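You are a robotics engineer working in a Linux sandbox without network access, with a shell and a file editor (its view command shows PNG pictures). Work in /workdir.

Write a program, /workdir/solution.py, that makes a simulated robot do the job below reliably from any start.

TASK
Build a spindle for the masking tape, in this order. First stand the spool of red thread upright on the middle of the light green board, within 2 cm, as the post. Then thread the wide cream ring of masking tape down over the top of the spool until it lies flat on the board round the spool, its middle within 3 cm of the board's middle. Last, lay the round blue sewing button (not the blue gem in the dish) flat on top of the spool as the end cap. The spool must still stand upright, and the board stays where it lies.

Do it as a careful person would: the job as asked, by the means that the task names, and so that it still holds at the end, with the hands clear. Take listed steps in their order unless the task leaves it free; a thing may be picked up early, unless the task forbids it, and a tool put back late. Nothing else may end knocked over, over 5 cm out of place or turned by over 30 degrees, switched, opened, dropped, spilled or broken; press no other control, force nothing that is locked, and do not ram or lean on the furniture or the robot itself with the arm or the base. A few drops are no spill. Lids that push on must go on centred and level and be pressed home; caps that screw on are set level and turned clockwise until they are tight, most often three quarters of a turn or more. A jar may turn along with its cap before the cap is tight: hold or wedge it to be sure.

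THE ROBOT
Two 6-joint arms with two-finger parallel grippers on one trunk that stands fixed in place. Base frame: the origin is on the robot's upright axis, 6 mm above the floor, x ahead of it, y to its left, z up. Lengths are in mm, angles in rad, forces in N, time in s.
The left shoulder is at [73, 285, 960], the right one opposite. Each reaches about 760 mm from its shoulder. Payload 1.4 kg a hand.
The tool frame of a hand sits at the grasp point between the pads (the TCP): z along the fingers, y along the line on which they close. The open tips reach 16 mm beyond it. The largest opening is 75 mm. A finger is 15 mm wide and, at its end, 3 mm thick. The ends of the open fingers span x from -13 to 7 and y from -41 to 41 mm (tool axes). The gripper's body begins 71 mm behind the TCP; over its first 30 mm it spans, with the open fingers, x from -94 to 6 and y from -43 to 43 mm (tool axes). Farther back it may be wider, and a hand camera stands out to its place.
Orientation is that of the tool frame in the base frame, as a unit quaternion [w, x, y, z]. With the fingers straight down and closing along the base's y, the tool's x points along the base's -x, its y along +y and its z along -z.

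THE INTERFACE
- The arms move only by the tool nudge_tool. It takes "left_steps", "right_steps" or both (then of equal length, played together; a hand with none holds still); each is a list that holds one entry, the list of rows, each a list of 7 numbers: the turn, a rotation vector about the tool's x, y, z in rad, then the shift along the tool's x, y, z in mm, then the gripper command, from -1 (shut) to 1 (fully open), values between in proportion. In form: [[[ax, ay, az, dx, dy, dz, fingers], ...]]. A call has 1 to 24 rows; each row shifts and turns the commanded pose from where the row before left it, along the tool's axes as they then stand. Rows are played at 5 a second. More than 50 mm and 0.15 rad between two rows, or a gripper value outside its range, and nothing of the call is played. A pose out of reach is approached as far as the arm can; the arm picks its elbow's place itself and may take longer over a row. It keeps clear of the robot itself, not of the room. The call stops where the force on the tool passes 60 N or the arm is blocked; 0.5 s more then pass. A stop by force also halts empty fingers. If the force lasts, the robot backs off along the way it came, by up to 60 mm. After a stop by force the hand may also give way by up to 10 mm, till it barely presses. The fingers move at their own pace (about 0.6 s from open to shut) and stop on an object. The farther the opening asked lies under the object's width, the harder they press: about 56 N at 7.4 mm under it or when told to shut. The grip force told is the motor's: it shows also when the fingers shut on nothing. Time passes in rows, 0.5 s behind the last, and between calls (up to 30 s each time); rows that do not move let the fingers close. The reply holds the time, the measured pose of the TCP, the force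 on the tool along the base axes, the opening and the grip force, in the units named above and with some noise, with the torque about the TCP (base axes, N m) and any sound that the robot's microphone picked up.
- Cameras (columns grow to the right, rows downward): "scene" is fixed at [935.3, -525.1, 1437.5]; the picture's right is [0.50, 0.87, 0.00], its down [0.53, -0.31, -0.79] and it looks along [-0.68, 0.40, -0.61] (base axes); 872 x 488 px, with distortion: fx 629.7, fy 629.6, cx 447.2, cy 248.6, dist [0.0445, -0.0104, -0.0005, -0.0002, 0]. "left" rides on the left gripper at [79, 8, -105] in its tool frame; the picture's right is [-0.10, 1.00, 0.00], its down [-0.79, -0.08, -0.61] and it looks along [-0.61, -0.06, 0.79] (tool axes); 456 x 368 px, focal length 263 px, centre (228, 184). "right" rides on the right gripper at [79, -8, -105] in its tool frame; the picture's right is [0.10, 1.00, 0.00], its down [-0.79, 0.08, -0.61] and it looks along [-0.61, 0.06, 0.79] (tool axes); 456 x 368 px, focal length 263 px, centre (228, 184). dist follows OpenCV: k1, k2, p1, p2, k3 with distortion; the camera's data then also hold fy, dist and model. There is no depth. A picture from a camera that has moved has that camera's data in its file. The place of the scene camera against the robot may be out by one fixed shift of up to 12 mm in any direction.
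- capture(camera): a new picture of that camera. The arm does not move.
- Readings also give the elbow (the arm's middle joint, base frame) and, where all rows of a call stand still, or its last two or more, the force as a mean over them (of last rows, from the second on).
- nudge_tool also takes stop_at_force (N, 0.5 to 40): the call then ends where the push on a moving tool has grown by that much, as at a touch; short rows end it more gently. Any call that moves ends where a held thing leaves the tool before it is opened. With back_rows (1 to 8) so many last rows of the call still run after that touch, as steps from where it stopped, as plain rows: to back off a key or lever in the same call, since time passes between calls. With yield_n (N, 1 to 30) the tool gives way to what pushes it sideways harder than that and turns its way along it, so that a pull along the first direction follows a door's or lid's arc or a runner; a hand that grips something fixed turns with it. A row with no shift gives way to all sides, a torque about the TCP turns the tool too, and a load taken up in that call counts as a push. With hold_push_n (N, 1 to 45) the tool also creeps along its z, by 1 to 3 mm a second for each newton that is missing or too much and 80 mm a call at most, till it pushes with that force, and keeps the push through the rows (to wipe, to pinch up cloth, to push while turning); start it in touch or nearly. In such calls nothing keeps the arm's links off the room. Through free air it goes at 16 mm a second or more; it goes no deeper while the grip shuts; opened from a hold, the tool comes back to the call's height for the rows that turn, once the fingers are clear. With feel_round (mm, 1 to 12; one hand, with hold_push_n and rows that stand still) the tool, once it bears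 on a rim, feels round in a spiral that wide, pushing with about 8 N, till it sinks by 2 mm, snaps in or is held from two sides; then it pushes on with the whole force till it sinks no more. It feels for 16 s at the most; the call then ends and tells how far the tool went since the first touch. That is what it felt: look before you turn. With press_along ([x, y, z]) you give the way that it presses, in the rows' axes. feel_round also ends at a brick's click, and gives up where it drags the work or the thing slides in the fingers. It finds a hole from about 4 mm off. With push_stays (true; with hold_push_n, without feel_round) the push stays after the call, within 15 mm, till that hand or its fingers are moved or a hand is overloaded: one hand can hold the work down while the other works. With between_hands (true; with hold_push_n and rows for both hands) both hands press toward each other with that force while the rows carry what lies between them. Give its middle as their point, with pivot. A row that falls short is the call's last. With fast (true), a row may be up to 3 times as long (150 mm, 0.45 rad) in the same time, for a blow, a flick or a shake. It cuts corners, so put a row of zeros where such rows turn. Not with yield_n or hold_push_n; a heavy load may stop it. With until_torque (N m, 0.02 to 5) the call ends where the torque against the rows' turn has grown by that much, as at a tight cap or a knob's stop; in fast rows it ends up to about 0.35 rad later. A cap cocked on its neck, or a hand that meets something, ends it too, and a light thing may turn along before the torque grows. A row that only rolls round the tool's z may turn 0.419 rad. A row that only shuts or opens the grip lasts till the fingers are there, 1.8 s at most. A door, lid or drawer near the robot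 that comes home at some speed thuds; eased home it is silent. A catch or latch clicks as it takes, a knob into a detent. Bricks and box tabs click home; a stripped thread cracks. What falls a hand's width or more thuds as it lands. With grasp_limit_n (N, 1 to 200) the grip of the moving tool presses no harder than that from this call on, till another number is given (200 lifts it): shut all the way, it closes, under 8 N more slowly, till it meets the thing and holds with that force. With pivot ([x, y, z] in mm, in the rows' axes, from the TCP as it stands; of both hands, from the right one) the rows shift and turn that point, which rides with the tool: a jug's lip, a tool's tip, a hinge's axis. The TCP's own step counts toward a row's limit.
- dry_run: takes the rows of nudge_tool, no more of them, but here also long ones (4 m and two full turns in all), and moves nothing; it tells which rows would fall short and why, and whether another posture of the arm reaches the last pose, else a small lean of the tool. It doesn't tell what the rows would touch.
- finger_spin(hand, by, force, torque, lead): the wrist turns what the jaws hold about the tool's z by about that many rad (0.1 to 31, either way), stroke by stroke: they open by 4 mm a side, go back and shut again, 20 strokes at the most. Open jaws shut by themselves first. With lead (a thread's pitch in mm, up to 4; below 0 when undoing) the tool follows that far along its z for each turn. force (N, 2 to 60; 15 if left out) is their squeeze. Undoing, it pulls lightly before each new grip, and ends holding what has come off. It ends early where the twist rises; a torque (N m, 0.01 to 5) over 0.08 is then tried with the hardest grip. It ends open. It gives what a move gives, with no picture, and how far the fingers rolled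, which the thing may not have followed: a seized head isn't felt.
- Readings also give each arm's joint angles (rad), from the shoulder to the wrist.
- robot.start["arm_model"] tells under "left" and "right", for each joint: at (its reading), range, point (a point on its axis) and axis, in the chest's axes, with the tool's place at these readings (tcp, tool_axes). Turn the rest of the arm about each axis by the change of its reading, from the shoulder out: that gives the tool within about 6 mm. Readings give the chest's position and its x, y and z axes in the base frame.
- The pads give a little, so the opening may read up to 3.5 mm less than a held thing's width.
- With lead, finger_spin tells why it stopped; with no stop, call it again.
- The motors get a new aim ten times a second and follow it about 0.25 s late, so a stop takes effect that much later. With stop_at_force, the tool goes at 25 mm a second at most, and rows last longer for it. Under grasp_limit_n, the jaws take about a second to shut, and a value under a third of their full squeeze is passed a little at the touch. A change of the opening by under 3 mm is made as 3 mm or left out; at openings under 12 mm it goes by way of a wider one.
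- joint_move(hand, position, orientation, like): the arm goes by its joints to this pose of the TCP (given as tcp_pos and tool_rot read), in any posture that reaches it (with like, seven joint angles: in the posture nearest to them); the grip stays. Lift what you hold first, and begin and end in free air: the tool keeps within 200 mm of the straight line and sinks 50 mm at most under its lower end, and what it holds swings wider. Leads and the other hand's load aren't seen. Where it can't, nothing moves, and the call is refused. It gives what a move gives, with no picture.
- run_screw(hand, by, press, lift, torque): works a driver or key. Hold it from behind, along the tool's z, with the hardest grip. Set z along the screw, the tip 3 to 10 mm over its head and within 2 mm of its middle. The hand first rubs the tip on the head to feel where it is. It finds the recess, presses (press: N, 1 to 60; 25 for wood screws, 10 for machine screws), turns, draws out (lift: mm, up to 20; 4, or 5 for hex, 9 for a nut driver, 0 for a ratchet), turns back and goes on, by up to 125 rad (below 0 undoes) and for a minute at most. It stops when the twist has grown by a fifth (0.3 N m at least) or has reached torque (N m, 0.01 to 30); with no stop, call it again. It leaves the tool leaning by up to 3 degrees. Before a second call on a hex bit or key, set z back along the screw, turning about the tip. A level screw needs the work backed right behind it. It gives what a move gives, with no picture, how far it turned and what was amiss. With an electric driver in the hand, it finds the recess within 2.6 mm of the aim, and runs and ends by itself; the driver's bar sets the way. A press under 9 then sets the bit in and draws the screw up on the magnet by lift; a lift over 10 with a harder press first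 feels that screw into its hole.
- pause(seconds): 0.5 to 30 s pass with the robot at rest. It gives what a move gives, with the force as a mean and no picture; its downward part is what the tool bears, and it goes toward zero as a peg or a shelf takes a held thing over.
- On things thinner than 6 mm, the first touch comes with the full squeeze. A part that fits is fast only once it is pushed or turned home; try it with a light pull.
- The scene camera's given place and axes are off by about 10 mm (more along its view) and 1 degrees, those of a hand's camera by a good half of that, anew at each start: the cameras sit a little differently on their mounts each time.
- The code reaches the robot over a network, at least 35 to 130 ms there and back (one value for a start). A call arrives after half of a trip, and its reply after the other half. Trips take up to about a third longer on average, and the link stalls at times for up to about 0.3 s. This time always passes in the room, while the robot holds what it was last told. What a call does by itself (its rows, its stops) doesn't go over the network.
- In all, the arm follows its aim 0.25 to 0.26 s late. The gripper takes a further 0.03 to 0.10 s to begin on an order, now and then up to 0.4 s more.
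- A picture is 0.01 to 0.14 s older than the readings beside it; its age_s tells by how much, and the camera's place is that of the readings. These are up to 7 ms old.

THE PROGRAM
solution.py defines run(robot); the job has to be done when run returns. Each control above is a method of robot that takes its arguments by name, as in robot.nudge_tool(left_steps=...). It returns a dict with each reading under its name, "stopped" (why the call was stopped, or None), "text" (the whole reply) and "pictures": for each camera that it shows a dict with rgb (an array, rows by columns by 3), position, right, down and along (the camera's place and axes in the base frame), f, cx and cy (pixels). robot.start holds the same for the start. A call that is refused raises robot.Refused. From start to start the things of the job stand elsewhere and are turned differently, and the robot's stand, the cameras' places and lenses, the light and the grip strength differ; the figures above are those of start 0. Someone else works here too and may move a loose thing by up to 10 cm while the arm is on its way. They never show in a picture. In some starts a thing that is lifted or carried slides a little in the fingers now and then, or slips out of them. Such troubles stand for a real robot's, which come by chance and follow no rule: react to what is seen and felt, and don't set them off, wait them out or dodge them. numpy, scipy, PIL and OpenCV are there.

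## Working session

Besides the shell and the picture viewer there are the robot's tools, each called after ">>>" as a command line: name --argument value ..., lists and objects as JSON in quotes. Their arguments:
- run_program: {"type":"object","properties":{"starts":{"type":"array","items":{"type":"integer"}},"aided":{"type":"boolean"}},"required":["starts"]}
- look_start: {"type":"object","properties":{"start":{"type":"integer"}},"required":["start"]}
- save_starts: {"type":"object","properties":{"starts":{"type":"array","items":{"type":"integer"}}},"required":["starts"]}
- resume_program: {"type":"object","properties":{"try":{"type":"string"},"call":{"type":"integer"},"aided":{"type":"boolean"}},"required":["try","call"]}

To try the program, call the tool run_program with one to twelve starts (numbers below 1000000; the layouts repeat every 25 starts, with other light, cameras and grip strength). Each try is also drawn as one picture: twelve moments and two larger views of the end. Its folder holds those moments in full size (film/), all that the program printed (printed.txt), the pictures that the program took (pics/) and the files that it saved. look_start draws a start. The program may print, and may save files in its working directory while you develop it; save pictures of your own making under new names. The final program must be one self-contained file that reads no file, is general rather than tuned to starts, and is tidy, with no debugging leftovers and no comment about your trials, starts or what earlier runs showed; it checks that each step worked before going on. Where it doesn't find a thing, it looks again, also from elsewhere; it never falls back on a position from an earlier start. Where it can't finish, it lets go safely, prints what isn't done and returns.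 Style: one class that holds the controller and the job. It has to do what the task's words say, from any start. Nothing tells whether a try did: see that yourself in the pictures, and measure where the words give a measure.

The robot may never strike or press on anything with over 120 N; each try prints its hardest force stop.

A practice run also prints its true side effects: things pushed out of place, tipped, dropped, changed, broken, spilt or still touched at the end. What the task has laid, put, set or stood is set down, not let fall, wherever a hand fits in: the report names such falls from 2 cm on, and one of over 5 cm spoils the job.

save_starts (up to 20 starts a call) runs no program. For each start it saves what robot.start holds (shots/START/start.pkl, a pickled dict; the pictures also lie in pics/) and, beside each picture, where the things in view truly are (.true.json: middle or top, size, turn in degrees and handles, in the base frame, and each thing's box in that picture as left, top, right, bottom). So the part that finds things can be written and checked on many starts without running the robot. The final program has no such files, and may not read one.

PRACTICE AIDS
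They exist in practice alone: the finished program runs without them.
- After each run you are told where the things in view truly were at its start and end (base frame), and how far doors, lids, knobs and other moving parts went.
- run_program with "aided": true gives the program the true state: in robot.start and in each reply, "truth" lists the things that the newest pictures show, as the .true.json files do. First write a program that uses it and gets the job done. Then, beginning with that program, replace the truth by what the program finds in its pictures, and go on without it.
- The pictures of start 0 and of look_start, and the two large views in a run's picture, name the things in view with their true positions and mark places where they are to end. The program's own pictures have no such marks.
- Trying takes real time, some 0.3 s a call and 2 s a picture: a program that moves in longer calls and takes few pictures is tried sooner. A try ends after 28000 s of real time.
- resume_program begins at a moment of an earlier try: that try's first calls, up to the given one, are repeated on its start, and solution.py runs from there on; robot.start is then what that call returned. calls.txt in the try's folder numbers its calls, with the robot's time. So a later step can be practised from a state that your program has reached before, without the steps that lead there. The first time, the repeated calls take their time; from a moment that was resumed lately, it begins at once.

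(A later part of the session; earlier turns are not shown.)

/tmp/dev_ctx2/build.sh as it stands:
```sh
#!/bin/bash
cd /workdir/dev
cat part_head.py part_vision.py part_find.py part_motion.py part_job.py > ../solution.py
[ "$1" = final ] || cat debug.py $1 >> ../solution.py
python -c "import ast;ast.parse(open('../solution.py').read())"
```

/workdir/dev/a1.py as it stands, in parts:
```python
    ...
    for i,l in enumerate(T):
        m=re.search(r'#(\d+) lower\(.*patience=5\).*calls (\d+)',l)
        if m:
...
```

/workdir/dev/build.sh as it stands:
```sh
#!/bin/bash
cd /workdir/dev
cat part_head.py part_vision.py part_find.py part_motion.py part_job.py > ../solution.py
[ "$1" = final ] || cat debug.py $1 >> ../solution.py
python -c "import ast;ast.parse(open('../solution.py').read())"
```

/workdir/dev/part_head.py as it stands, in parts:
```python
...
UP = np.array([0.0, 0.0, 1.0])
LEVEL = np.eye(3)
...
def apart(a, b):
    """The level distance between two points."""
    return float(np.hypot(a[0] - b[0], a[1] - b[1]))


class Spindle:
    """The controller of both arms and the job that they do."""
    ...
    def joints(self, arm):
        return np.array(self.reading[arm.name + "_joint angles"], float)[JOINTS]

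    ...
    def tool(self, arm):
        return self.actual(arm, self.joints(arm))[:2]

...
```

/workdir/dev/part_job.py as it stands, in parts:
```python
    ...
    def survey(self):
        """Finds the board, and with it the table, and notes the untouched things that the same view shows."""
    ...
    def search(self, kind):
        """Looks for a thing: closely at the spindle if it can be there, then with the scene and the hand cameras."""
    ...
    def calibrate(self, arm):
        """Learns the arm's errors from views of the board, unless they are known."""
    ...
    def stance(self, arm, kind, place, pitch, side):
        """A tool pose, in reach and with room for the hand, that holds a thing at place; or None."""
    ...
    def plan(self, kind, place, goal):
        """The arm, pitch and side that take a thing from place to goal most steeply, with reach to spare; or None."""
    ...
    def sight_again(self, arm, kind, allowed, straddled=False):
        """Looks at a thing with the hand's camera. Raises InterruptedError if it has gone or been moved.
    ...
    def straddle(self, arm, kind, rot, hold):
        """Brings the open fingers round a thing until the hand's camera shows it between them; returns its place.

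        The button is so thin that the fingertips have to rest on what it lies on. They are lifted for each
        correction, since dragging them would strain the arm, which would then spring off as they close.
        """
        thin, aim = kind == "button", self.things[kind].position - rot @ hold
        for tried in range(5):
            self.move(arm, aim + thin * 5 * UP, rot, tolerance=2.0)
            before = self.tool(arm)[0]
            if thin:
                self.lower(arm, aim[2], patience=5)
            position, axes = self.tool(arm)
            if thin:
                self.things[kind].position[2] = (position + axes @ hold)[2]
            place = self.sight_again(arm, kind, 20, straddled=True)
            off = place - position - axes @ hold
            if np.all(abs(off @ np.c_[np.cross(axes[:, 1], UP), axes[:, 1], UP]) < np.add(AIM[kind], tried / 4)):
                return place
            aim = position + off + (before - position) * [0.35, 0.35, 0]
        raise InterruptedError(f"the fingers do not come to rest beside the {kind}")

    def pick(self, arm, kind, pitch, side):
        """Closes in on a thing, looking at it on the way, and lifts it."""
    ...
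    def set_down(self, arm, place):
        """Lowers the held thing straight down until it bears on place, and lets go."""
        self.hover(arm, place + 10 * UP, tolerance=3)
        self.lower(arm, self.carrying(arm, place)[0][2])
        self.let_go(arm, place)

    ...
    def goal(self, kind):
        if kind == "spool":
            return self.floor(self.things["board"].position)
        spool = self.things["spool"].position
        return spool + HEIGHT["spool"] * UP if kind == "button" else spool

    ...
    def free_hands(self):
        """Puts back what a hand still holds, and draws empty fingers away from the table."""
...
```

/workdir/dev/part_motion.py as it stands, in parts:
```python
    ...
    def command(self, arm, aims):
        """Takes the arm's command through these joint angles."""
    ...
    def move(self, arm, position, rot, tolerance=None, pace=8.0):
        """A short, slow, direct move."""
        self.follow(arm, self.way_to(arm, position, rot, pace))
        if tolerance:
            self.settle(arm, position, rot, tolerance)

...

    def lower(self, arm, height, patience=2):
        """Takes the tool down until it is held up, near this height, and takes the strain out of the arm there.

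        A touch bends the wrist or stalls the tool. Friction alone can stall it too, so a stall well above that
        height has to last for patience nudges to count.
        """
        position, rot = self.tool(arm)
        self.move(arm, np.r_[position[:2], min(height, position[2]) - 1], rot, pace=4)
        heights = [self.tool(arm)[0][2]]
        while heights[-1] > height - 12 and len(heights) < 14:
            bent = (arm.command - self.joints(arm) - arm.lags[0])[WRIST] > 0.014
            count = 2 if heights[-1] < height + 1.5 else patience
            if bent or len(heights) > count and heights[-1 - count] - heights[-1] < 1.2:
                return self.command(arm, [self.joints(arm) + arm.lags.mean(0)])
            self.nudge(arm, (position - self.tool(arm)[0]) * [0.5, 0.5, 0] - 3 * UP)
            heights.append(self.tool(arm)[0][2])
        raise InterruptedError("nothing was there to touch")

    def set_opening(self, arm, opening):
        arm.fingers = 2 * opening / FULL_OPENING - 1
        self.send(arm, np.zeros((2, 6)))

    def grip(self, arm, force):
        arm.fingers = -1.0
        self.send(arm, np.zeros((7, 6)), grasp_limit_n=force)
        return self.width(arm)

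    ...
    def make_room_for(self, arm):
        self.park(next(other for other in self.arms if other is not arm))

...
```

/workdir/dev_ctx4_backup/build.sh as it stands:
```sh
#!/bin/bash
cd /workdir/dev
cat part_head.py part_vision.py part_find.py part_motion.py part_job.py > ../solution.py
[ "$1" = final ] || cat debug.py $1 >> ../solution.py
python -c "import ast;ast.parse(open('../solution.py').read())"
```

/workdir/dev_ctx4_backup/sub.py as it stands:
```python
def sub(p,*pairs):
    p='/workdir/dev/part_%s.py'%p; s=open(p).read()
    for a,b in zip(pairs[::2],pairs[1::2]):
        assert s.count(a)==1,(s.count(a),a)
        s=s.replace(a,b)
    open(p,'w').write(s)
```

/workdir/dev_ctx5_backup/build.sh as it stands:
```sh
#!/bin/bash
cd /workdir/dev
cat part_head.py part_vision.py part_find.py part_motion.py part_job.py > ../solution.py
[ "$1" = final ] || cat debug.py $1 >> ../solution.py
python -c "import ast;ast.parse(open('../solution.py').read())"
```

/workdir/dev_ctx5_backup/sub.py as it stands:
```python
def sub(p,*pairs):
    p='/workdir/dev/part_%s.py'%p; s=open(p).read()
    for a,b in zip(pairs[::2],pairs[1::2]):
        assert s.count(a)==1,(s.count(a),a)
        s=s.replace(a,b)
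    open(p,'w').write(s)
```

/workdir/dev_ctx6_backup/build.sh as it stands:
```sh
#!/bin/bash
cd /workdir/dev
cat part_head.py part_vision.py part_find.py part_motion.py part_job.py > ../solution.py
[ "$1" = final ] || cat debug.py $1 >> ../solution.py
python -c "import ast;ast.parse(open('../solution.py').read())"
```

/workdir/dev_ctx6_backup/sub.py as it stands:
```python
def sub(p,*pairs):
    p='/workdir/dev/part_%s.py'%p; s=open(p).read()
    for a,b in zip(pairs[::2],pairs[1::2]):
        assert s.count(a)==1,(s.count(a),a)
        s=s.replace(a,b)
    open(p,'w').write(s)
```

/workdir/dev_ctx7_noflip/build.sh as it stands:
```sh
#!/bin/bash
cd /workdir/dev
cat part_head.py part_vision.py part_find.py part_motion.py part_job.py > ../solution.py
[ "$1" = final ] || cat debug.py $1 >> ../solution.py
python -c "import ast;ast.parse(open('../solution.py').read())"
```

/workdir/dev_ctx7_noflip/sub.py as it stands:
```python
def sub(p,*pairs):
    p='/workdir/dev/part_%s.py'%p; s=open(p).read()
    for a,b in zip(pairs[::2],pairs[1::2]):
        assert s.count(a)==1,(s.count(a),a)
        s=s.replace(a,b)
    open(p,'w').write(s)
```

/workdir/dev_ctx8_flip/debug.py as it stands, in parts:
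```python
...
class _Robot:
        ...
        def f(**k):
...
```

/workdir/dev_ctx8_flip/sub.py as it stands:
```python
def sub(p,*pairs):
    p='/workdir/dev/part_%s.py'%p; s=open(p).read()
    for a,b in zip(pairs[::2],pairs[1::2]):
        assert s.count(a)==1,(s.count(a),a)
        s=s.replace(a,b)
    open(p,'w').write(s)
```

```bash
cd /workdir && cat > /tmp/e.py <<'EOF'
exec(open('dev/sub.py').read())
sub('motion','''                return self.command(arm, [self.joints(arm) + arm.lags.mean(0)])
''','''                return self.ease(arm)
''','''    def set_opening(self''','''    def ease(self, arm):
        self.command(arm, [self.joints(arm) + arm.lags.mean(0)])

    def set_opening(self''')
EOF
python /tmp/e.py; cat > dev/hack9.py <<'EOF'

def HACK(robot):
    S=Spindle(robot); S.survey()
    if 'button' not in S.things: S.search('button')
    top=S.goal('spool')+43*UP
    arm=S.plan('button',S.things['button'].position,top)[0]; S.calibrate(arm)
    arm,pitch,side=S.plan('button',S.things['button'].position,top); S.calibrate(arm)
    mode=['A']; z=[0]
    def ease(arm):
        q=S.joints(arm); lag=arm.command-q; mean=arm.lags.mean(0); z[0]=S.tool(arm)[0][2]
        if mode[0]=='A': S.command(arm,[q+mean])
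        if mode[0]=='B': S.command(arm,np.linspace(arm.command,q+(mean+lag)/2,4)[1:])
        if mode[0]=='C': S.command(arm,np.linspace(arm.command,q+mean,8)[1:])
    S.ease=ease
    S.pick(arm,'button',pitch,side); S.set_down(arm,arm.held.origin)
    hold=S.hold('button',pitch,side); res={}
    for k in range(24):
        mode[0]='ABCD'[k%4]
        try:
            place=S.sight_again(arm,'button',40); rot=S.stance(arm,'button',place,pitch,side)[1]
            S.move(arm,place-rot@hold-30*rot[:,2]+6*UP,rot,tolerance=4); n=_N[0]
            S.straddle(arm,'button',rot,hold); a=S.tool(arm)[0]; w=S.grip(arm,18); b=S.tool(arm)[0]
            res.setdefault(mode[0],[]).append('%s%.1f/%.1f/%.1f(%d)'%('' if abs(w-21)<3 else 'X',a[2]-z[0],b[2]-a[2],apart(a,b),_N[0]-n))
        except InterruptedError as e:
            res.setdefault(mode[0],[]).append('E'+str(e)[4:16]); S.things.setdefault('button',SimpleNamespace(position=place,rot=LEVEL))
        except TypeError: break
        S.set_opening(arm,40); p,r=S.tool(arm); S.move(arm,p-50*r[:,2]+5*UP,r)
    for m in res: print(m,*res[m])
EOF
dev/build.sh hack9.py
```

```text
(no output)
```

>>> run_program --starts '[5033,2034,2031,4008,5028,5000]' --aided true

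```text
start 5033: the program crashed; ended at 35 s after 27 calls; force stops 0; side effects: none; picture: runs/036_start5033/film.png
truly, at the start (base frame, mm): thread spool middle [618.0, -230.0, 795.0], turned -49.0 degrees; small green backdrop board middle [514.0, -8.0, 776.0], turned 94.0 degrees; masking tape middle [542.0, -402.0, 786.0], turned 58.0 degrees; button middle [403.0, 117.0, 776.0], turned -114.0 degrees; spoon middle [696.0, -51.0, 783.0], turned -86.0 degrees; water bead pouch middle [737.0, -300.0, 780.0]; orange tape liner middle [717.0, -414.0, 784.0], its own corners [[665.0, -388.0, 784.0], [665.0, -440.0, 784.0], [769.0, -439.0, 784.0], [769.0, -388.0, 784.0]], 100% lying open
truly, at the end (base frame, mm): thread spool middle [618.0, -230.0, 795.0], turned -49.0 degrees; small green backdrop board middle [514.0, -8.0, 776.0], turned 94.0 degrees; masking tape middle [542.0, -402.0, 786.0], turned 58.0 degrees; button middle [397.0, 28.0, 776.0], turned -113.0 degrees; spoon middle [696.0, -51.0, 783.0], turned -86.0 degrees; soaking bowl middle [773.0, 114.0, 803.0], turned -94.0 degrees; kitchen scale tare button middle [824.0, 216.0, 793.0], slid to -0.0 (shut 0.0, open 2.0)
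truly, parts that move: kitchen scale tare button slides from 0 (shut) to 2 (open) mm: -0 at the start, -0 to -0 on the way, -0 at the end
calls 27 real 28
Traceback (most recent call last):
  File "solution.py", line 1257, in run
    if 'HACK' in globals(): HACK(_Robot(robot))
                            ~~~~^^^^^^^^^^^^^^^
  File "solution.py", line 1275, in HACK
    S.pick(arm,'button',pitch,side); S.set_down(arm,arm.held.origin)
    ~~~~~~^^^^^^^^^^^^^^^^^^^^^^^^^
  File "solution.py", line 1222, in g
    try: r=f(self,*a,**k)
           ~^^^^^^^^^^^^^
  File "solution.py", line 944, in pick
    place = self.straddle(arm, kind, rot, hold)
  File "solution.py", line 923, in straddle
    place = self.sight_again(arm, kind, 20, straddled=True)
  File "solution.py", line 905, in sight_again
    raise InterruptedError(f"the {kind} is not where it was")
InterruptedError: the button is not where it was

start 2034: the program ran to its end; ended at 576 s after 469 calls; force stops 0; side effects: none; picture: runs/036_start2034/film.png
truly, at the start (base frame, mm): thread spool middle [653.0, -268.0, 803.0], turned 5.0 degrees; small green backdrop board middle [567.0, 23.0, 784.0], turned -107.0 degrees; masking tape middle [517.0, -294.0, 794.0], turned -69.0 degrees; button middle [674.0, 244.0, 783.0], turned 136.0 degrees
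truly, at the end (base frame, mm): thread spool middle [653.0, -268.0, 803.0], turned 5.0 degrees; small green backdrop board middle [567.0, 23.0, 784.0], turned -107.0 degrees; masking tape middle [517.0, -294.0, 794.0], turned -69.0 degrees; button middle [699.0, 285.0, 783.0], turned 135.0 degrees; soaking bowl middle [840.0, 152.0, 811.0], turned -95.0 degrees; kitchen scale tare button middle [893.0, 253.0, 801.0], slid to -0.0 (shut 0.0, open 2.0); kitchen scale middle [983.0, 300.0, 791.0], turned -95.0 degrees; spoon middle [762.0, -12.0, 791.0], turned -87.0 degrees; bead bowl middle [896.0, -24.0, 810.0], turned -95.0 degrees
truly, parts that move: kitchen scale tare button slides from 0 (shut) to 2 (open) mm: -0 at the start, -0 to -0 on the way, -0 at the end
A 1.2/-0.3/0.5(15) 1.7/-0.0/2.0(7) 1.5/0.3/2.1(38) X-0.3/1.3/1.9(14) 0.5/0.6/1.3(7) -0.0/0.5/2.0(8)
B 0.4/-0.4/1.3(8) 1.5/-0.5/1.6(8) 0.5/-0.2/0.4(12) 0.3/0.6/1.2(8) -0.1/0.4/0.7(16) -0.3/-0.2/1.7(20)
C 1.8/-0.1/0.2(14) Efingers do n -0.2/-0.2/0.5(18) 1.4/0.0/0.0(8) -0.1/1.1/0.2(17) 0.6/0.7/0.5(9)
D 0.0/-1.2/1.9(6) 0.0/-0.0/2.4(7) 0.0/0.2/0.9(7) 0.0/0.5/6.2(7) 0.0/-0.6/5.0(11) 0.0/-0.8/3.6(15)
calls 469 real 464

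start 2031: the program crashed; ended at 25 s after 19 calls; force stops 0; side effects: none; picture: runs/036_start2031/film.png
truly, at the start (base frame, mm): thread spool middle [722.0, -231.0, 804.0], turned 46.0 degrees; small green backdrop board middle [597.0, 115.0, 785.0], turned -105.0 degrees; masking tape middle [601.0, -281.0, 795.0], turned -166.0 degrees; button middle [618.0, 353.0, 785.0], turned -150.0 degrees
truly, at the end (base frame, mm): thread spool middle [722.0, -231.0, 804.0], turned 46.0 degrees; small green backdrop board middle [597.0, 115.0, 785.0], turned -105.0 degrees; masking tape middle [601.0, -281.0, 795.0], turned -166.0 degrees; button middle [555.0, 396.0, 785.0], turned -151.0 degrees; soaking bowl middle [866.0, 226.0, 812.0], turned -92.0 degrees; kitchen scale tare button middle [914.0, 329.0, 802.0], slid to -0.0 (shut 0.0, open 2.0); spoon middle [796.0, 58.0, 792.0], turned -84.0 degrees; kitchen scale middle [1001.0, 382.0, 792.0], turned -92.0 degrees; bead bowl middle [931.0, 54.0, 811.0], turned -92.0 degrees
truly, parts that move: kitchen scale tare button slides from 0 (shut) to 2 (open) mm: -0 at the start, -0 to -0 on the way, -0 at the end
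calls 19 real 22
Traceback (most recent call last):
  File "solution.py", line 1257, in run
    if 'HACK' in globals(): HACK(_Robot(robot))
                            ~~~~^^^^^^^^^^^^^^^
  File "solution.py", line 1275, in HACK
    S.pick(arm,'button',pitch,side); S.set_down(arm,arm.held.origin)
    ~~~~~~^^^^^^^^^^^^^^^^^^^^^^^^^
  File "solution.py", line 1222, in g
    try: r=f(self,*a,**k)
           ~^^^^^^^^^^^^^
  File "solution.py", line 942, in pick
    place = self.sight_again(arm, kind, allowed)
  File "solution.py", line 905, in sight_again
    raise InterruptedError(f"the {kind} is not where it was")
InterruptedError: the button is not where it was

start 4008: the program ran to its end; ended at 675 s after 514 calls; force stops 0; side effects: none; picture: runs/036_start4008/film.png
truly, at the start (base frame, mm): thread spool middle [618.0, -230.0, 795.0], turned -49.0 degrees; small green backdrop board middle [514.0, -8.0, 776.0], turned 94.0 degrees; masking tape middle [542.0, -402.0, 786.0], turned 58.0 degrees; button middle [403.0, 117.0, 776.0], turned -114.0 degrees
truly, at the end (base frame, mm): thread spool middle [618.0, -230.0, 795.0], turned -49.0 degrees; small green backdrop board middle [517.0, -14.0, 776.0], turned 94.0 degrees; masking tape middle [542.0, -402.0, 786.0], turned 58.0 degrees; button middle [409.0, 140.0, 776.0], turned -63.0 degrees; spoon middle [696.0, -51.0, 783.0], turned -86.0 degrees
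truly, parts that move: kitchen scale tare button slides from 0 (shut) to 2 (open) mm: -0 at the start, -0 to -0 on the way, -0 at the end
A 0.8/1.7/1.3(10) 1.8/1.9/1.5(7) 1.0/-0.3/0.7(15) 0.2/-0.6/0.1(11) 0.9/-0.3/3.1(12) 1.6/-0.7/0.3(8)
B -0.3/0.5/1.8(21) -0.1/0.7/1.3(16) 0.4/0.4/0.8(7) 0.2/-1.0/2.0(12) 0.1/-0.1/1.1(30) 1.1/-0.9/0.3(8)
C X1.9/0.0/0.0(15) 0.3/0.8/0.6(32) 1.4/0.6/1.5(8) 0.4/2.0/1.3(7) 0.6/0.5/3.0(23) 0.7/-0.6/1.1(8)
D 0.0/-0.4/0.4(19) 0.0/-0.2/2.4(13) 0.0/-0.1/0.5(36) 0.0/-0.7/1.9(8) 0.0/-1.3/1.6(7) 0.0/0.2/3.2(9)
calls 514 real 543

start 5028: the program ran to its end; ended at 645 s after 552 calls; force stops 0; side effects: none; picture: runs/036_start5028/film.png
truly, at the start (base frame, mm): thread spool middle [669.0, -220.0, 804.0], turned 30.0 degrees; small green backdrop board middle [582.0, 36.0, 784.0], turned -121.0 degrees; masking tape middle [551.0, -293.0, 795.0], turned 41.0 degrees; button middle [517.0, 297.0, 784.0], turned 70.0 degrees
truly, at the end (base frame, mm): thread spool middle [669.0, -220.0, 804.0], turned 30.0 degrees; small green backdrop board middle [582.0, 36.0, 784.0], turned -121.0 degrees; masking tape middle [551.0, -293.0, 795.0], turned 41.0 degrees; button middle [538.0, 326.0, 784.0], turned 79.0 degrees; soaking bowl middle [856.0, 162.0, 812.0], turned -94.0 degrees; kitchen scale tare button middle [907.0, 264.0, 801.0], slid to -0.0 (shut 0.0, open 2.0)
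truly, parts that move: kitchen scale tare button slides from 0 (shut) to 2 (open) mm: -0 at the start, -0 to -0 on the way, -0 at the end
A 1.1/0.5/1.1(11) 0.9/-0.5/0.4(18) 0.4/-0.2/0.4(18) 1.1/-0.0/0.1(19) 1.6/-0.0/2.1(16) 1.0/-0.0/0.5(17)
B -0.4/-0.0/1.4(8) 0.0/0.4/1.6(8) 0.3/-0.1/0.7(19) 0.5/-0.0/1.1(16) 0.9/-0.1/1.4(19) 0.1/-0.0/0.4(26)
C 0.5/0.7/1.6(18) 0.9/0.5/1.2(18) 0.3/-0.0/0.8(16) 1.2/-0.0/0.5(17) 1.1/0.2/0.5(17) 0.6/-0.0/0.3(18)
D 0.0/0.5/2.3(8) 0.0/-0.2/1.8(18) 0.0/-0.4/2.6(18) 0.0/0.0/2.5(17) 0.0/-0.0/4.0(30) 0.0/0.7/4.8(21)
calls 552 real 514

start 5000: the program crashed; ended at 31 s after 26 calls; force stops 0; side effects: none; picture: runs/036_start5000/film.png
truly, at the start (base frame, mm): thread spool middle [489.0, -284.0, 795.0], turned -103.0 degrees; small green backdrop board middle [415.0, -32.0, 776.0], turned 91.0 degrees; masking tape middle [388.0, -383.0, 786.0], turned -162.0 degrees; button middle [399.0, 258.0, 776.0], turned -50.0 degrees; spoon middle [635.0, -27.0, 783.0], turned -86.0 degrees
truly, at the end (base frame, mm): thread spool middle [489.0, -284.0, 795.0], turned -103.0 degrees; small green backdrop board middle [415.0, -32.0, 776.0], turned 91.0 degrees; masking tape middle [388.0, -383.0, 786.0], turned -162.0 degrees; button middle [397.0, 174.0, 776.0], turned -51.0 degrees; soaking bowl middle [712.0, 138.0, 804.0], turned -94.0 degrees; kitchen scale tare button middle [763.0, 240.0, 793.0], slid to -0.0 (shut 0.0, open 2.0); spoon middle [635.0, -27.0, 783.0], turned -86.0 degrees
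truly, parts that move: kitchen scale tare button slides from 0 (shut) to 2 (open) mm: -0 at the start, -0 to -0 on the way, -0 at the end
calls 26 real 27
Traceback (most recent call last):
  File "solution.py", line 1257, in run
    if 'HACK' in globals(): HACK(_Robot(robot))
                            ~~~~^^^^^^^^^^^^^^^
  File "solution.py", line 1275, in HACK
    S.pick(arm,'button',pitch,side); S.set_down(arm,arm.held.origin)
    ~~~~~~^^^^^^^^^^^^^^^^^^^^^^^^^
  File "solution.py", line 1222, in g
    try: r=f(self,*a,**k)
           ~^^^^^^^^^^^^^
  File "solution.py", line 944, in pick
    place = self.straddle(arm, kind, rot, hold)
  File "solution.py", line 923, in straddle
    place = self.sight_again(arm, kind, 20, straddled=True)
  File "solution.py", line 905, in sight_again
    raise InterruptedError(f"the {kind} is not where it was")
InterruptedError: the button is not where it was
```

```bash
cd /workdir && python - <<'EOF'
s=open('dev/hack9.py').read()
s=s.replace("""    S.pick(arm,'button',pitch,side); S.set_down(arm,arm.held.origin)
""","""    for _ in range(5):
        try:
            arm,pitch,side=S.plan('button',S.things['button'].position,top); S.calibrate(arm); S.make_room_for(arm)
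            S.pick(arm,'button',pitch,side); S.set_down(arm,arm.held.origin); break
        except InterruptedError:
            S.free_hands()
            if 'button' not in S.things: S.search('button')
""").replace("'ABCD'[k%4]","'AB'[k%2]")
open('dev/hack9.py','w').write(s)
EOF
dev/build.sh hack9.py
```

```text
(no output)
```

>>> run_program --starts '[5033,2031,5000,1033,5014,5009]' --aided true

```text
start 5033: the program ran to its end; ended at 644 s after 506 calls; force stops 0; side effects: none; picture: runs/037_start5033/film.png
truly, at the start (base frame, mm): thread spool middle [618.0, -230.0, 795.0], turned -49.0 degrees; small green backdrop board middle [514.0, -8.0, 776.0], turned 94.0 degrees; masking tape middle [542.0, -402.0, 786.0], turned 58.0 degrees; button middle [403.0, 117.0, 776.0], turned -114.0 degrees; spoon middle [696.0, -51.0, 783.0], turned -86.0 degrees; water bead pouch middle [737.0, -300.0, 780.0]; orange tape liner middle [717.0, -414.0, 784.0], its own corners [[665.0, -388.0, 784.0], [665.0, -440.0, 784.0], [769.0, -439.0, 784.0], [769.0, -388.0, 784.0]], 100% lying open
truly, at the end (base frame, mm): thread spool middle [618.0, -230.0, 795.0], turned -49.0 degrees; small green backdrop board middle [514.0, -9.0, 776.0], turned 94.0 degrees; masking tape middle [542.0, -402.0, 786.0], turned 58.0 degrees; button middle [405.0, 118.0, 776.0], turned -134.0 degrees; spoon middle [696.0, -51.0, 783.0], turned -86.0 degrees; soaking bowl middle [773.0, 114.0, 803.0], turned -94.0 degrees
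truly, parts that move: kitchen scale tare button slides from 0 (shut) to 2 (open) mm: -0 at the start, -0 to -0 on the way, -0 at the end
A 0.7/-0.1/0.5(17) 0.9/0.0/0.0(20) 0.7/0.5/0.8(17) 1.2/-0.3/0.1(7) 0.7/-0.1/0.5(18) 0.5/0.1/0.8(15) 0.6/0.0/0.1(15) 1.2/0.0/0.6(9) 0.6/-0.1/0.5(8) 0.4/0.8/1.2(17) 1.1/0.0/1.1(9) 0.3/-0.3/0.1(15)
B -0.1/0.1/0.8(29) 0.0/-0.5/1.7(21) 0.4/0.0/1.6(17) -0.1/0.3/0.9(13) 0.0/0.2/0.9(8) 0.0/0.0/2.1(8) 0.7/-0.1/2.5(19) -0.1/-0.2/1.9(9) 0.6/-0.0/2.7(10) 0.7/0.3/1.7(18) 0.1/-0.3/3.3(18) 0.0/0.2/0.9(33)
calls 506 real 560

start 2031: the program ran to its end; ended at 584 s after 501 calls; force stops 0; side effects: none; picture: runs/037_start2031/film.png
truly, at the start (base frame, mm): thread spool middle [722.0, -231.0, 804.0], turned 46.0 degrees; small green backdrop board middle [597.0, 115.0, 785.0], turned -105.0 degrees; masking tape middle [601.0, -281.0, 795.0], turned -166.0 degrees; button middle [618.0, 353.0, 785.0], turned -150.0 degrees
truly, at the end (base frame, mm): thread spool middle [722.0, -231.0, 804.0], turned 46.0 degrees; small green backdrop board middle [597.0, 115.0, 785.0], turned -105.0 degrees; masking tape middle [601.0, -281.0, 795.0], turned -166.0 degrees; button middle [614.0, 396.0, 785.0], turned -144.0 degrees; soaking bowl middle [866.0, 226.0, 812.0], turned -92.0 degrees; kitchen scale middle [1001.0, 382.0, 792.0], turned -92.0 degrees; spoon middle [796.0, 58.0, 792.0], turned -84.0 degrees
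truly, parts that move: kitchen scale tare button slides from 0 (shut) to 2 (open) mm: -0 at the start, -0 to -0 on the way, -0 at the end
A 0.2/-0.5/1.0(15) 0.5/0.7/0.6(16) 0.1/0.7/0.6(10) 0.2/0.9/0.3(20) 1.3/2.1/1.2(10) -0.2/0.3/1.6(15) 0.6/0.1/1.6(9) 1.1/0.0/1.1(16) 0.0/-0.0/1.6(15) 1.6/-1.1/0.9(16) 1.0/0.5/0.2(17) 0.6/-0.5/0.8(16)
B -0.1/0.5/1.9(17) 0.2/0.0/2.1(7) 1.1/0.2/1.3(7) -0.5/1.2/2.2(12) -0.5/-0.5/1.4(7) 1.1/-0.4/2.1(15) -0.5/-0.4/2.4(32) 1.7/-1.7/1.2(15) 0.6/-0.3/2.4(20) -0.5/0.3/2.3(17) -0.5/0.9/0.9(19) 0.2/-0.6/1.8(17)
calls 501 real 522

start 5000: the program ran to its end; ended at 384 s after 303 calls; force stops 0; side effects: none; picture: runs/037_start5000/film.png
truly, at the start (base frame, mm): thread spool middle [489.0, -284.0, 795.0], turned -103.0 degrees; small green backdrop board middle [415.0, -32.0, 776.0], turned 91.0 degrees; masking tape middle [388.0, -383.0, 786.0], turned -162.0 degrees; button middle [399.0, 258.0, 776.0], turned -50.0 degrees; spoon middle [635.0, -27.0, 783.0], turned -86.0 degrees
truly, at the end (base frame, mm): thread spool middle [489.0, -284.0, 795.0], turned -103.0 degrees; small green backdrop board middle [415.0, -32.0, 776.0], turned 91.0 degrees; masking tape middle [388.0, -383.0, 786.0], turned -162.0 degrees; button middle [406.0, 288.0, 776.0], turned -57.0 degrees; soaking bowl middle [712.0, 138.0, 804.0], turned -94.0 degrees; kitchen scale tare button middle [763.0, 240.0, 793.0], slid to -0.0 (shut 0.0, open 2.0); spoon middle [635.0, -27.0, 783.0], turned -86.0 degrees
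truly, parts that move: kitchen scale tare button slides from 0 (shut) to 2 (open) mm: -0 at the start, -0 to -0 on the way, -0 at the end
A 0.0/0.4/0.8(7) 0.3/0.0/0.2(7) 0.7/0.2/0.1(8) 0.7/0.0/0.3(7) 1.0/0.0/0.2(7) 0.8/-0.0/0.2(7) 0.6/-0.0/0.1(7) 0.6/-0.0/0.2(7) 0.1/-0.0/0.5(7) 1.1/0.0/0.1(7) 0.7/0.0/0.2(7) 0.8/0.0/0.1(7)
B 0.3/-0.0/2.0(7) 1.0/-0.7/1.0(7) 0.0/-0.7/1.1(7) 0.4/-0.4/0.7(7) 0.0/-0.0/1.5(8) 0.7/-0.0/1.1(7) 0.0/-0.1/1.1(7) 0.4/-0.0/1.7(7) 0.8/-0.2/1.2(7) 0.0/0.6/1.6(7) 0.2/-0.0/1.2(7) 1.0/-0.0/0.9(7)
calls 303 real 382

start 1033: the program ran to its end; ended at 605 s after 493 calls; force stops 0; side effects: none; picture: runs/037_start1033/film.png
truly, at the start (base frame, mm): thread spool middle [618.0, -230.0, 795.0], turned -49.0 degrees; small green backdrop board middle [514.0, -8.0, 776.0], turned 94.0 degrees; masking tape middle [542.0, -402.0, 786.0], turned 58.0 degrees; button middle [403.0, 117.0, 776.0], turned -114.0 degrees
truly, at the end (base frame, mm): thread spool middle [618.0, -230.0, 795.0], turned -49.0 degrees; small green backdrop board middle [514.0, -8.0, 776.0], turned 94.0 degrees; masking tape middle [542.0, -402.0, 786.0], turned 58.0 degrees; button middle [411.0, 89.0, 776.0], turned -119.0 degrees; spoon middle [696.0, -51.0, 783.0], turned -86.0 degrees; soaking bowl middle [773.0, 114.0, 803.0], turned -94.0 degrees
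A 1.2/0.3/2.0(12) 0.5/-0.0/0.2(26) 0.8/0.5/1.0(9) 0.4/0.8/0.8(7) -0.1/0.9/0.3(16) 2.2/-0.3/0.8(9) 0.3/1.5/1.4(25) 1.1/0.4/2.4(17) -0.0/0.5/0.8(16) X0.5/0.3/0.7(21)
B 0.8/-1.2/0.7(17) 0.5/-0.3/1.1(18) 0.5/-0.3/0.5(8) 0.0/-0.4/0.6(19) 0.0/-0.0/0.8(23) 0.0/0.2/2.3(26) -0.1/0.3/1.7(20) 0.5/-0.3/1.8(24) -0.0/-0.2/1.6(23)
calls 493 real 531

start 5014: the program ran to its end; ended at 554 s after 472 calls; force stops 0; side effects: none; picture: runs/037_start5014/film.png
truly, at the start (base frame, mm): thread spool middle [717.0, -208.0, 809.0], turned 16.0 degrees; small green backdrop board middle [551.0, 56.0, 790.0], turned 101.0 degrees; masking tape middle [551.0, -229.0, 800.0], turned -108.0 degrees; button middle [496.0, 271.0, 790.0], turned 17.0 degrees
truly, at the end (base frame, mm): thread spool middle [717.0, -208.0, 809.0], turned 16.0 degrees; small green backdrop board middle [551.0, 56.0, 790.0], turned 101.0 degrees; masking tape middle [551.0, -229.0, 800.0], turned -108.0 degrees; button middle [503.0, 308.0, 790.0], turned 25.0 degrees; soaking bowl middle [756.0, 236.0, 817.0], turned -84.0 degrees; spoon middle [708.0, 61.0, 797.0], turned -76.0 degrees; kitchen scale middle [869.0, 409.0, 797.0], turned -84.0 degrees; bead bowl middle [843.0, 74.0, 816.0], turned -84.0 degrees
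truly, parts that move: kitchen scale tare button slides from 0 (shut) to 2 (open) mm: -0 at the start, -0 to -0 on the way, -0 at the end
A 0.2/0.0/0.0(9) 1.5/-0.1/0.8(15) 0.3/0.1/0.3(8) 0.8/-0.0/0.3(7) 1.0/-0.3/0.4(17) 0.2/0.1/0.7(17) 0.4/-0.0/0.7(17) 0.8/-0.0/0.7(14) -0.0/-0.0/1.2(15) 0.9/-0.3/1.8(19) 1.0/-0.4/1.0(16) 1.0/-0.0/1.2(15)
B -0.5/0.5/2.5(17) 0.3/0.9/1.3(8) -0.0/-0.0/1.2(8) 0.5/-0.3/1.4(16) 0.3/-0.5/1.6(8) 0.0/-0.5/2.0(16) -0.0/0.3/1.3(17) -0.0/-0.1/0.2(19) 0.9/-0.1/1.6(15) 0.8/-0.4/1.0(8) 0.1/0.1/0.3(8) 0.5/-0.3/3.1(28)
calls 472 real 509

start 5009: the program ran to its end; ended at 716 s after 591 calls; force stops 0; side effects: none; picture: runs/037_start5009/film.png
truly, at the start (base frame, mm): thread spool middle [653.0, -268.0, 803.0], turned 5.0 degrees; small green backdrop board middle [567.0, 23.0, 784.0], turned -107.0 degrees; masking tape middle [517.0, -294.0, 794.0], turned -69.0 degrees; button middle [674.0, 244.0, 783.0], turned 136.0 degrees
truly, at the end (base frame, mm): thread spool middle [653.0, -268.0, 803.0], turned 5.0 degrees; small green backdrop board middle [567.0, 23.0, 784.0], turned -107.0 degrees; masking tape middle [517.0, -294.0, 794.0], turned -69.0 degrees; button middle [696.0, 190.0, 783.0], turned 142.0 degrees; soaking bowl middle [840.0, 152.0, 811.0], turned -95.0 degrees; kitchen scale tare button middle [893.0, 253.0, 801.0], slid to -0.0 (shut 0.0, open 2.0); spoon middle [762.0, -12.0, 791.0], turned -87.0 degrees; bead bowl middle [896.0, -24.0, 810.0], turned -95.0 degrees; kitchen scale middle [983.0, 300.0, 791.0], turned -95.0 degrees
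truly, parts that move: kitchen scale tare button slides from 0 (shut) to 2 (open) mm: -0 at the start, -0 to -0 on the way, -0 at the end
A 2.6/0.0/0.0(11) 0.6/1.2/0.5(15) 0.1/0.0/1.6(8) 0.2/0.7/0.6(8) 0.1/0.3/0.8(9) 0.7/1.2/0.3(19) 1.1/0.0/0.6(21) 0.7/-0.5/0.1(21) 0.4/0.0/0.6(16) 1.2/-1.1/0.1(18) 0.5/0.7/0.5(24) 1.6/-0.8/0.3(20)
B 1.0/0.0/0.5(9) 1.2/0.0/0.2(19) 0.6/-0.2/1.4(8) 0.4/0.3/0.4(22) 0.9/-1.0/1.6(8) 0.8/-0.6/0.3(22) -1.0/1.1/0.6(24) 0.8/0.6/0.4(19) 0.1/0.1/0.9(32) -0.7/0.2/1.8(21) 0.1/-0.1/0.6(24) 0.3/-0.8/0.5(35)
calls 591 real 618
```

```bash
cd /workdir && cat > /tmp/e.py <<'EOF'
exec(open('dev/sub.py').read())
sub('motion','''                return self.ease(arm)
''','''                slack = self.joints(arm) + arm.lags.mean(0)
                return self.command(arm, np.linspace(arm.command, slack + strain * (arm.command - slack), 4)[1:])
''','''    def ease(self, arm):
        self.command(arm, [self.joints(arm) + arm.lags.mean(0)])

''','',
'''height, patience=2):
        """Takes the tool down until it is held up, near this height, and takes the strain out of the arm there.
''','''height, patience=2, strain=0.0):
        """Takes the tool down until it is held up, near this height, and leaves only this share of the arm's strain.
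''')
sub('job','aim[2], patience=5)','aim[2], patience=5, strain=0.4)')
EOF
python /tmp/e.py; sed -i 's/patience=5\\)/patience=5.*\\)/' dev/a1.py
n=$(grep -a -n "take_stock" runs/035_start5028/trace.txt | sed -n 2p | cut -d: -f1); sed -n "$n,\$p" runs/035_start5028/trace.txt | grep -a -E "XX|pick\(|work_on|search|put_aside|lay_button|thread_tape|!!|plan|sight.*button|look|lower|grip" | sed 's/spool\[[^]]*\] t[0-9]* //' | cut -c1-160 | head -75
```

```text
    #139 look -> view139 tape[596.2 25.2 786.9] t0 button[609.2 -17.8 811.7] t0
    #139 sight(view139, button, [596.1 29.4 829.2]) -> None 
    #139 sight(view139, button, [594.2 21.2 786.4], within=130) -> <[608.8 -17.9 812.0] tilt 0.0 s1.00/1.00> 
    #140 look -> view140 tape[596.2 25.2 786.9] t0 button[609.2 -17.8 811.7] t0
#140 t184 work_on(button)
  #140 plan(button, [608.8 -17.9 812.0], [596.1 29.4 829.2]) -> (left, 0.70, -1.00) 
  #140 t184 pick(left, button, 0.70, -1.00)
    #143 look -> view143 tape[596.2 25.2 786.9] t0 button[609.2 -17.8 811.7] t0
    #143 sight(view143, button, [608.8 -17.9 812.0], 140, touched=False) -> <[608.0 -17.5 811.9] tilt 0.0 s0.93/0.93> 
    #145 look -> view145 tape[596.2 25.2 786.9] t0 button[609.2 -17.8 811.7] t0
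    #145 sight(view145, button, [608.0 -17.5 811.9], 140, touched=False) -> <[604.8 -18.4 811.7] tilt 0.0 s0.71/0.71> 
    #160 lower(left, 827.84, patience=5) -> None calls 6 at [605.8 -17.2 826.2] F [-4.5, 2.5, -0.9] lag [0.000 -0.002 0.003 -0.002 -0.001 -0.001]
    #161 look -> view161 tape[598.2 24.2 786.9] t0 button[611.2 -18.8 811.7] t0
    #161 sight(view161, button, [604.8 -18.4 810.1], 140, touched=True) -> None 
    XX #161 pick InterruptedError('the button is not where it was')
    #165 look -> view165 tape[598.2 24.2 786.9] t0 button[611.2 -18.8 811.7] t0
    #165 sight(view165, button, [596.1 29.5 829.4]) -> None 
    #165 sight(view165, button, [594.2 21.2 786.4], within=130) -> <[610.4 -18.6 812.4] tilt 0.0 s1.00/1.00> 
    #166 look -> view166 tape[598.2 24.2 786.9] t0 button[611.2 -18.8 811.7] t0
#166 t211 work_on(button)
  #166 plan(button, [610.4 -18.6 812.4], [596.1 29.5 829.4]) -> (left, 0.70, -1.00) 
  #166 t211 pick(left, button, 0.70, -1.00)
    #169 look -> view169 tape[598.2 24.2 786.9] t0 button[611.2 -18.8 811.7] t0
    #169 sight(view169, button, [610.4 -18.6 812.4], 140, touched=False) -> <[611.7 -15.3 812.3] tilt 0.0 s0.95/0.95> 
    #171 look -> view171 tape[598.2 24.2 786.9] t0 button[611.2 -18.8 811.7] t0
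    #171 sight(view171, button, [611.7 -15.3 812.3], 140, touched=False) -> <[608.9 -17.5 811.2] tilt 0.0 s0.69/0.69> 
    #178 lower(left, 827.34, patience=5) -> None calls 4 at [613.6 -20.4 828.8] F [1.0, -0.2, -0.2] lag [-0.001 -0.003 -0.001 0.009 -0.001 -0.005]
    #179 look -> view179 tape[603.2 21.2 786.9] t0 button[616.2 -21.8 811.7] t0
    #179 sight(view179, button, [608.9 -17.5 812.7], 140, touched=True) -> None 
    #184 lower(left, 828.75, patience=5) -> None calls 4 at [605.7 -13.1 829.0] F [-4.7, 2.3, -0.1] lag [-0.001 -0.004 0.006 -0.006 -0.001 -0.001]
    #185 look -> view185 tape[603.2 20.2 786.9] t0 button[617.2 -22.8 811.7] t0
    #185 sight(view185, button, [608.9 -17.5 812.9], 140, touched=True) -> None 
    #195 lower(left, 828.96, patience=5) -> None calls 5 at [612.0 -19.8 828.5] F [-7.1, 4.1, -0.3] lag [-0.001 -0.004 0.007 -0.010 -0.001 -0.001]
    #196 look -> view196 tape[607.2 18.2 786.9] t0 button[622.2 -24.8 811.7] t0
    #196 sight(view196, button, [608.9 -17.5 812.5], 140, touched=True) -> None 
    #203 lower(left, 828.53, patience=5) -> None calls 6 at [608.9 -17.2 827.9] F [-4.5, 1.2, -0.8] lag [-0.001 -0.005 0.004 -0.003 0.001 -0.001]
    #204 look -> view204 tape[609.2 16.2 786.9] t0 button[624.2 -26.8 811.7] t0
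    #204 sight(view204, button, [608.9 -17.5 811.9], 140, touched=True) -> None 
    #205 grip(left, 18.00) -> 0.00 
    XX #205 pick InterruptedError('the fingers missed the button')
    #209 look -> view209 tape[609.2 17.2 786.9] t0 button[627.2 -59.8 786.7] t180
    #210 look -> view210 tape[609.2 17.2 786.9] t0 button[627.2 -59.8 786.7] t180
#210 t259 work_on(button)
  #210 plan(button, [608.9 -17.5 811.9], [595.6 29.6 829.7]) -> (left, 0.66, -1.00) 
#210 t259 work_on(tape)
  #210 plan(tape, [608.3 17.6 787.4], [558.6 -309.8 778.6]) -> (right, 0.84, 1.00) 
  #211 t264 pick(right, tape, 0.84, 1.00)
    #214 look -> view214 tape[609.2 17.2 786.9] t0 button[627.2 -59.8 786.7] t180
    #216 look -> view216 tape[609.2 17.2 786.9] t0 button[627.2 -59.8 786.7] t180
    #224 look -> view224 tape[610.2 17.2 786.9] t0 button[627.2 -59.8 786.7] t180
    #227 look -> view227 tape[610.2 17.2 786.9] t0 button[627.2 -59.8 786.7] t180
    #228 grip(right, 35.00) -> 19.40 
      #230 look -> view230 tape[609.2 16.2 837.9] t6 button[627.2 -59.8 786.7] t180
  #230 t289 put_aside(right, [558.6 -309.8 778.6])
      #233 look -> view233 tape[564.2 -311.8 809.9] t6 button[627.2 -59.8 786.7] t180
      #235 look -> view235 tape[570.2 -311.8 787.9] t5 button[627.2 -59.8 786.7] t180
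    #240 lower(right, 799.22) -> None calls 4 at [562.9 -357.2 804.7] F [-0.8, 0.5, 0.4] lag [0.000 -0.002 -0.007 0.002 -0.001 0.001]
#242 t308 work_on(button)
  #242 plan(button, [608.9 -17.5 811.9], [523.2 283.8 783.5]) -> (left, 0.66, -1.00) 
  #244 t313 pick(left, button, 0.66, -1.00)
    #247 look -> view247 tape[574.2 -311.8 782.9] t0 button[627.2 -59.8 786.7] t180
    #247 sight(view247, button, [608.9 -17.5 811.9], 140, touched=False) -> <[600.7 -40.1 808.7] tilt 0.0 s0.95/0.95> 
    #249 look -> view249 tape[574.2 -311.8 782.9] t0 button[627.2 -59.8 786.7] t180
    #249 sight(view249, button, [600.7 -40.1 808.7], 140, touched=False) -> <[605.0 -45.6 800.8] tilt 0.0 s0.83/0.83> 
      XX #257 lower InterruptedError('nothing was there to touch')
    #261 look -> view261 tape[574.2 -311.8 782.9] t0 button[627.2 -59.8 786.7] t180
    #262 look -> view262 tape[574.2 -311.8 782.9] t0 button[627.2 -59.8 786.7] t180
#262 t335 work_on(button)
  #262 plan(button, [605.0 -45.6 800.8], [523.2 283.8 783.5]) -> (left, 0.70, -1.00) 
  #262 t335 pick(left, button, 0.70, -1.00)
    #265 look -> view265 tape[574.2 -311.8 782.9] t0 button[627.2 -59.8 786.7] t180
    #265 sight(view265, button, [605.0 -45.6 800.8], 140, touched=False) -> <[608.8 -51.1 798.6] tilt 0.0 s1.00/1.00> 
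    #267 look -> view267 tape[574.2 -311.8 782.9] t0 button[627.2 -59.8 786.7] t180
    #267 sight(view267, button, [608.8 -51.1 798.6], 140, touched=False) -> <[612.7 -55.0 792.7] tilt 0.0 s1.00/1.00> 
    #274 lower(left, 808.82, patience=5) -> None calls 5 at [611.2 -52.9 804.3] F [-6.2, 5.1, 0.0] lag [-0.001 -0.003 0.011 -0.013 -0.001 0.001]
```

```bash
cd /workdir && dev/build.sh && python dev/show.py 3 runs/035_start5028 145 161 179 runs/035_start5026 $(grep -a "XX" runs/035_start5026/trace.txt | grep -a "not where" | sed 's/.*#\([0-9]*\).*/\1/'); grep -a -B6 "not where" runs/035_start5026/trace.txt | cut -c1-180
```

```text
      #132 move(right, [462.3 -6.8 832.5], R(p14.3), pace=4) -> None calls 1 err [2.0 0.2 3.2]
    #137 lower(right, 833.50, patience=5) -> None calls 6 at [464.5 -6.4 834.3] F [-3.4, -3.0, 0.2] lag [-0.000 -0.002 0.004 -0.009 0.003 0.001]
    #138 look -> view138 spool[506.3 -12.4 789.9] t0 tape[506.3 -3.4 789.9] t0 button[463.3 -8.4 814.7] t0
      #138 fit button -> <[461.8 -8.0 817.4] tilt 0.0 s0.48/0.45> 
      #138 fit button -> <[461.8 -8.0 817.4] tilt 0.0 s0.49/0.47> 
    #138 sight(view138, button, [462.8 -7.5 817.3], 140, touched=True) -> None 
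    XX #138 pick InterruptedError('the button is not where it was')
```

View /tmp/m.png

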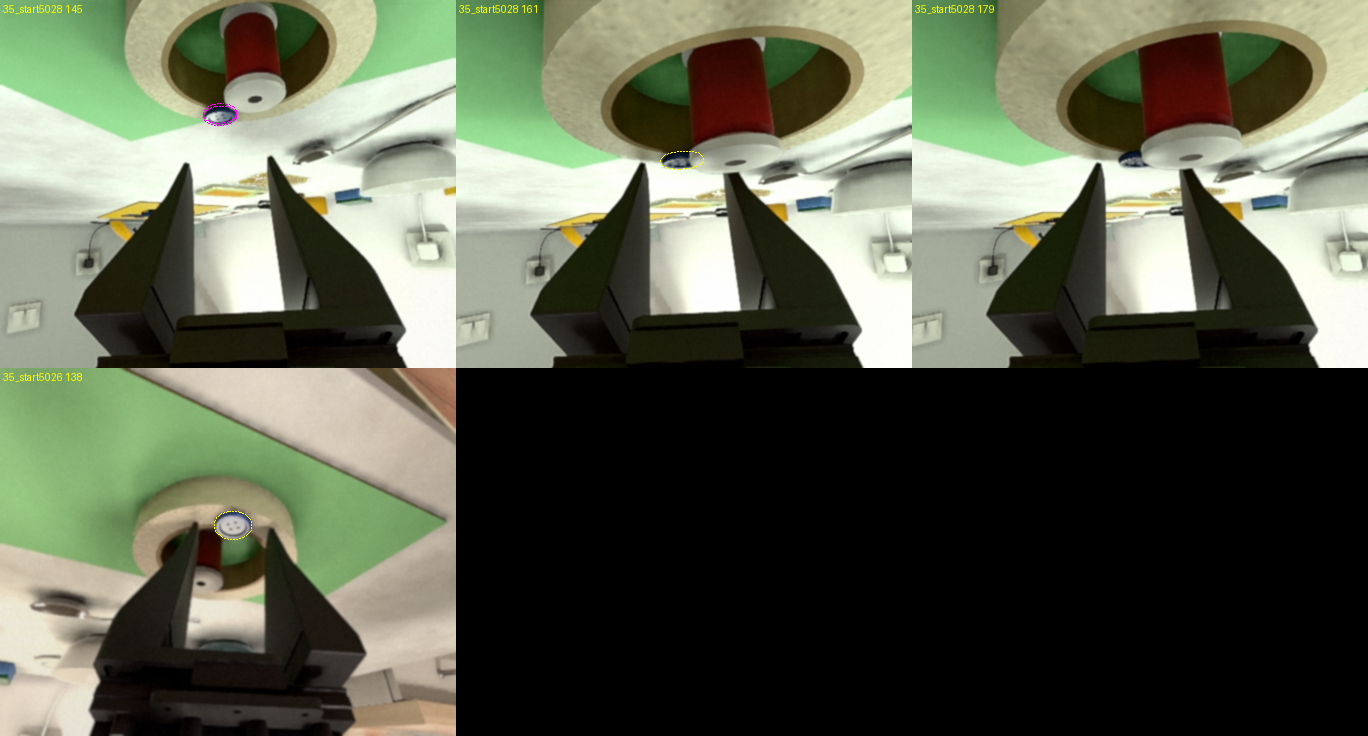

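```bash
cd /workdir && cat > dev/a2.py <<'EOF'
import glob,re,sys,numpy as np
R={}
for d in sorted(sum([glob.glob('runs/%s_start*'%p) for p in sys.argv[1:]],[])):
    try: T=open(d+'/trace.txt',errors='ignore').read().split('\n')
    except: continue
    for l in T:
        m=re.search(r'#(\d+) sight\(view\d+, (\w+), \[.*?\], 140(, touched=\w+)?\) -> (None|<.* s(\S+)/(\S+)>)',l)
        if m: R.setdefault((m[2],m[3]==', touched=True'),[]).append((float(m[5] or 0),d[5:].replace('_start',':'),m[1]))
for k,v in R.items():
    print(k,len(v),np.percentile([x[0] for x in v],[1,3,10,50]).round(2),' '.join('%.2f:%s#%s'%x for x in sorted(v) if x[0]<.68))
EOF
python dev/a2.py '01[5-9]' '02?' '03[014]'
```

```text
('spool', False) 434 [0.74 0.81 0.85 0.9 ] 0.58:031:4003#22 0.66:019:100#130
('tape', False) 434 [0.   0.73 0.83 0.92] 0.00:019:110#156 0.00:026:1007#111 0.00:026:1007#92 0.00:026:500034#83 0.00:028:2056#47 0.00:030:1007#46 0.54:029:3006#57 0.58:026:1007#88 0.61:026:1007#108 0.61:026:1081#104 0.65:029:3001#70 0.66:028:2013#48 0.66:031:4006#53
('button', False) 256 [0.   0.4  0.86 1.  ] 0.00:034:5001#132 0.00:034:5001#189 0.00:034:5001#220 0.00:034:5001#272 0.00:034:5001#304 0.00:034:5001#356 0.00:034:5001#386 0.00:034:5001#440 0.61:019:101#288
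('button', True) 205 [0.79 0.83 0.86 1.  ] 0.00:034:5001#483
```

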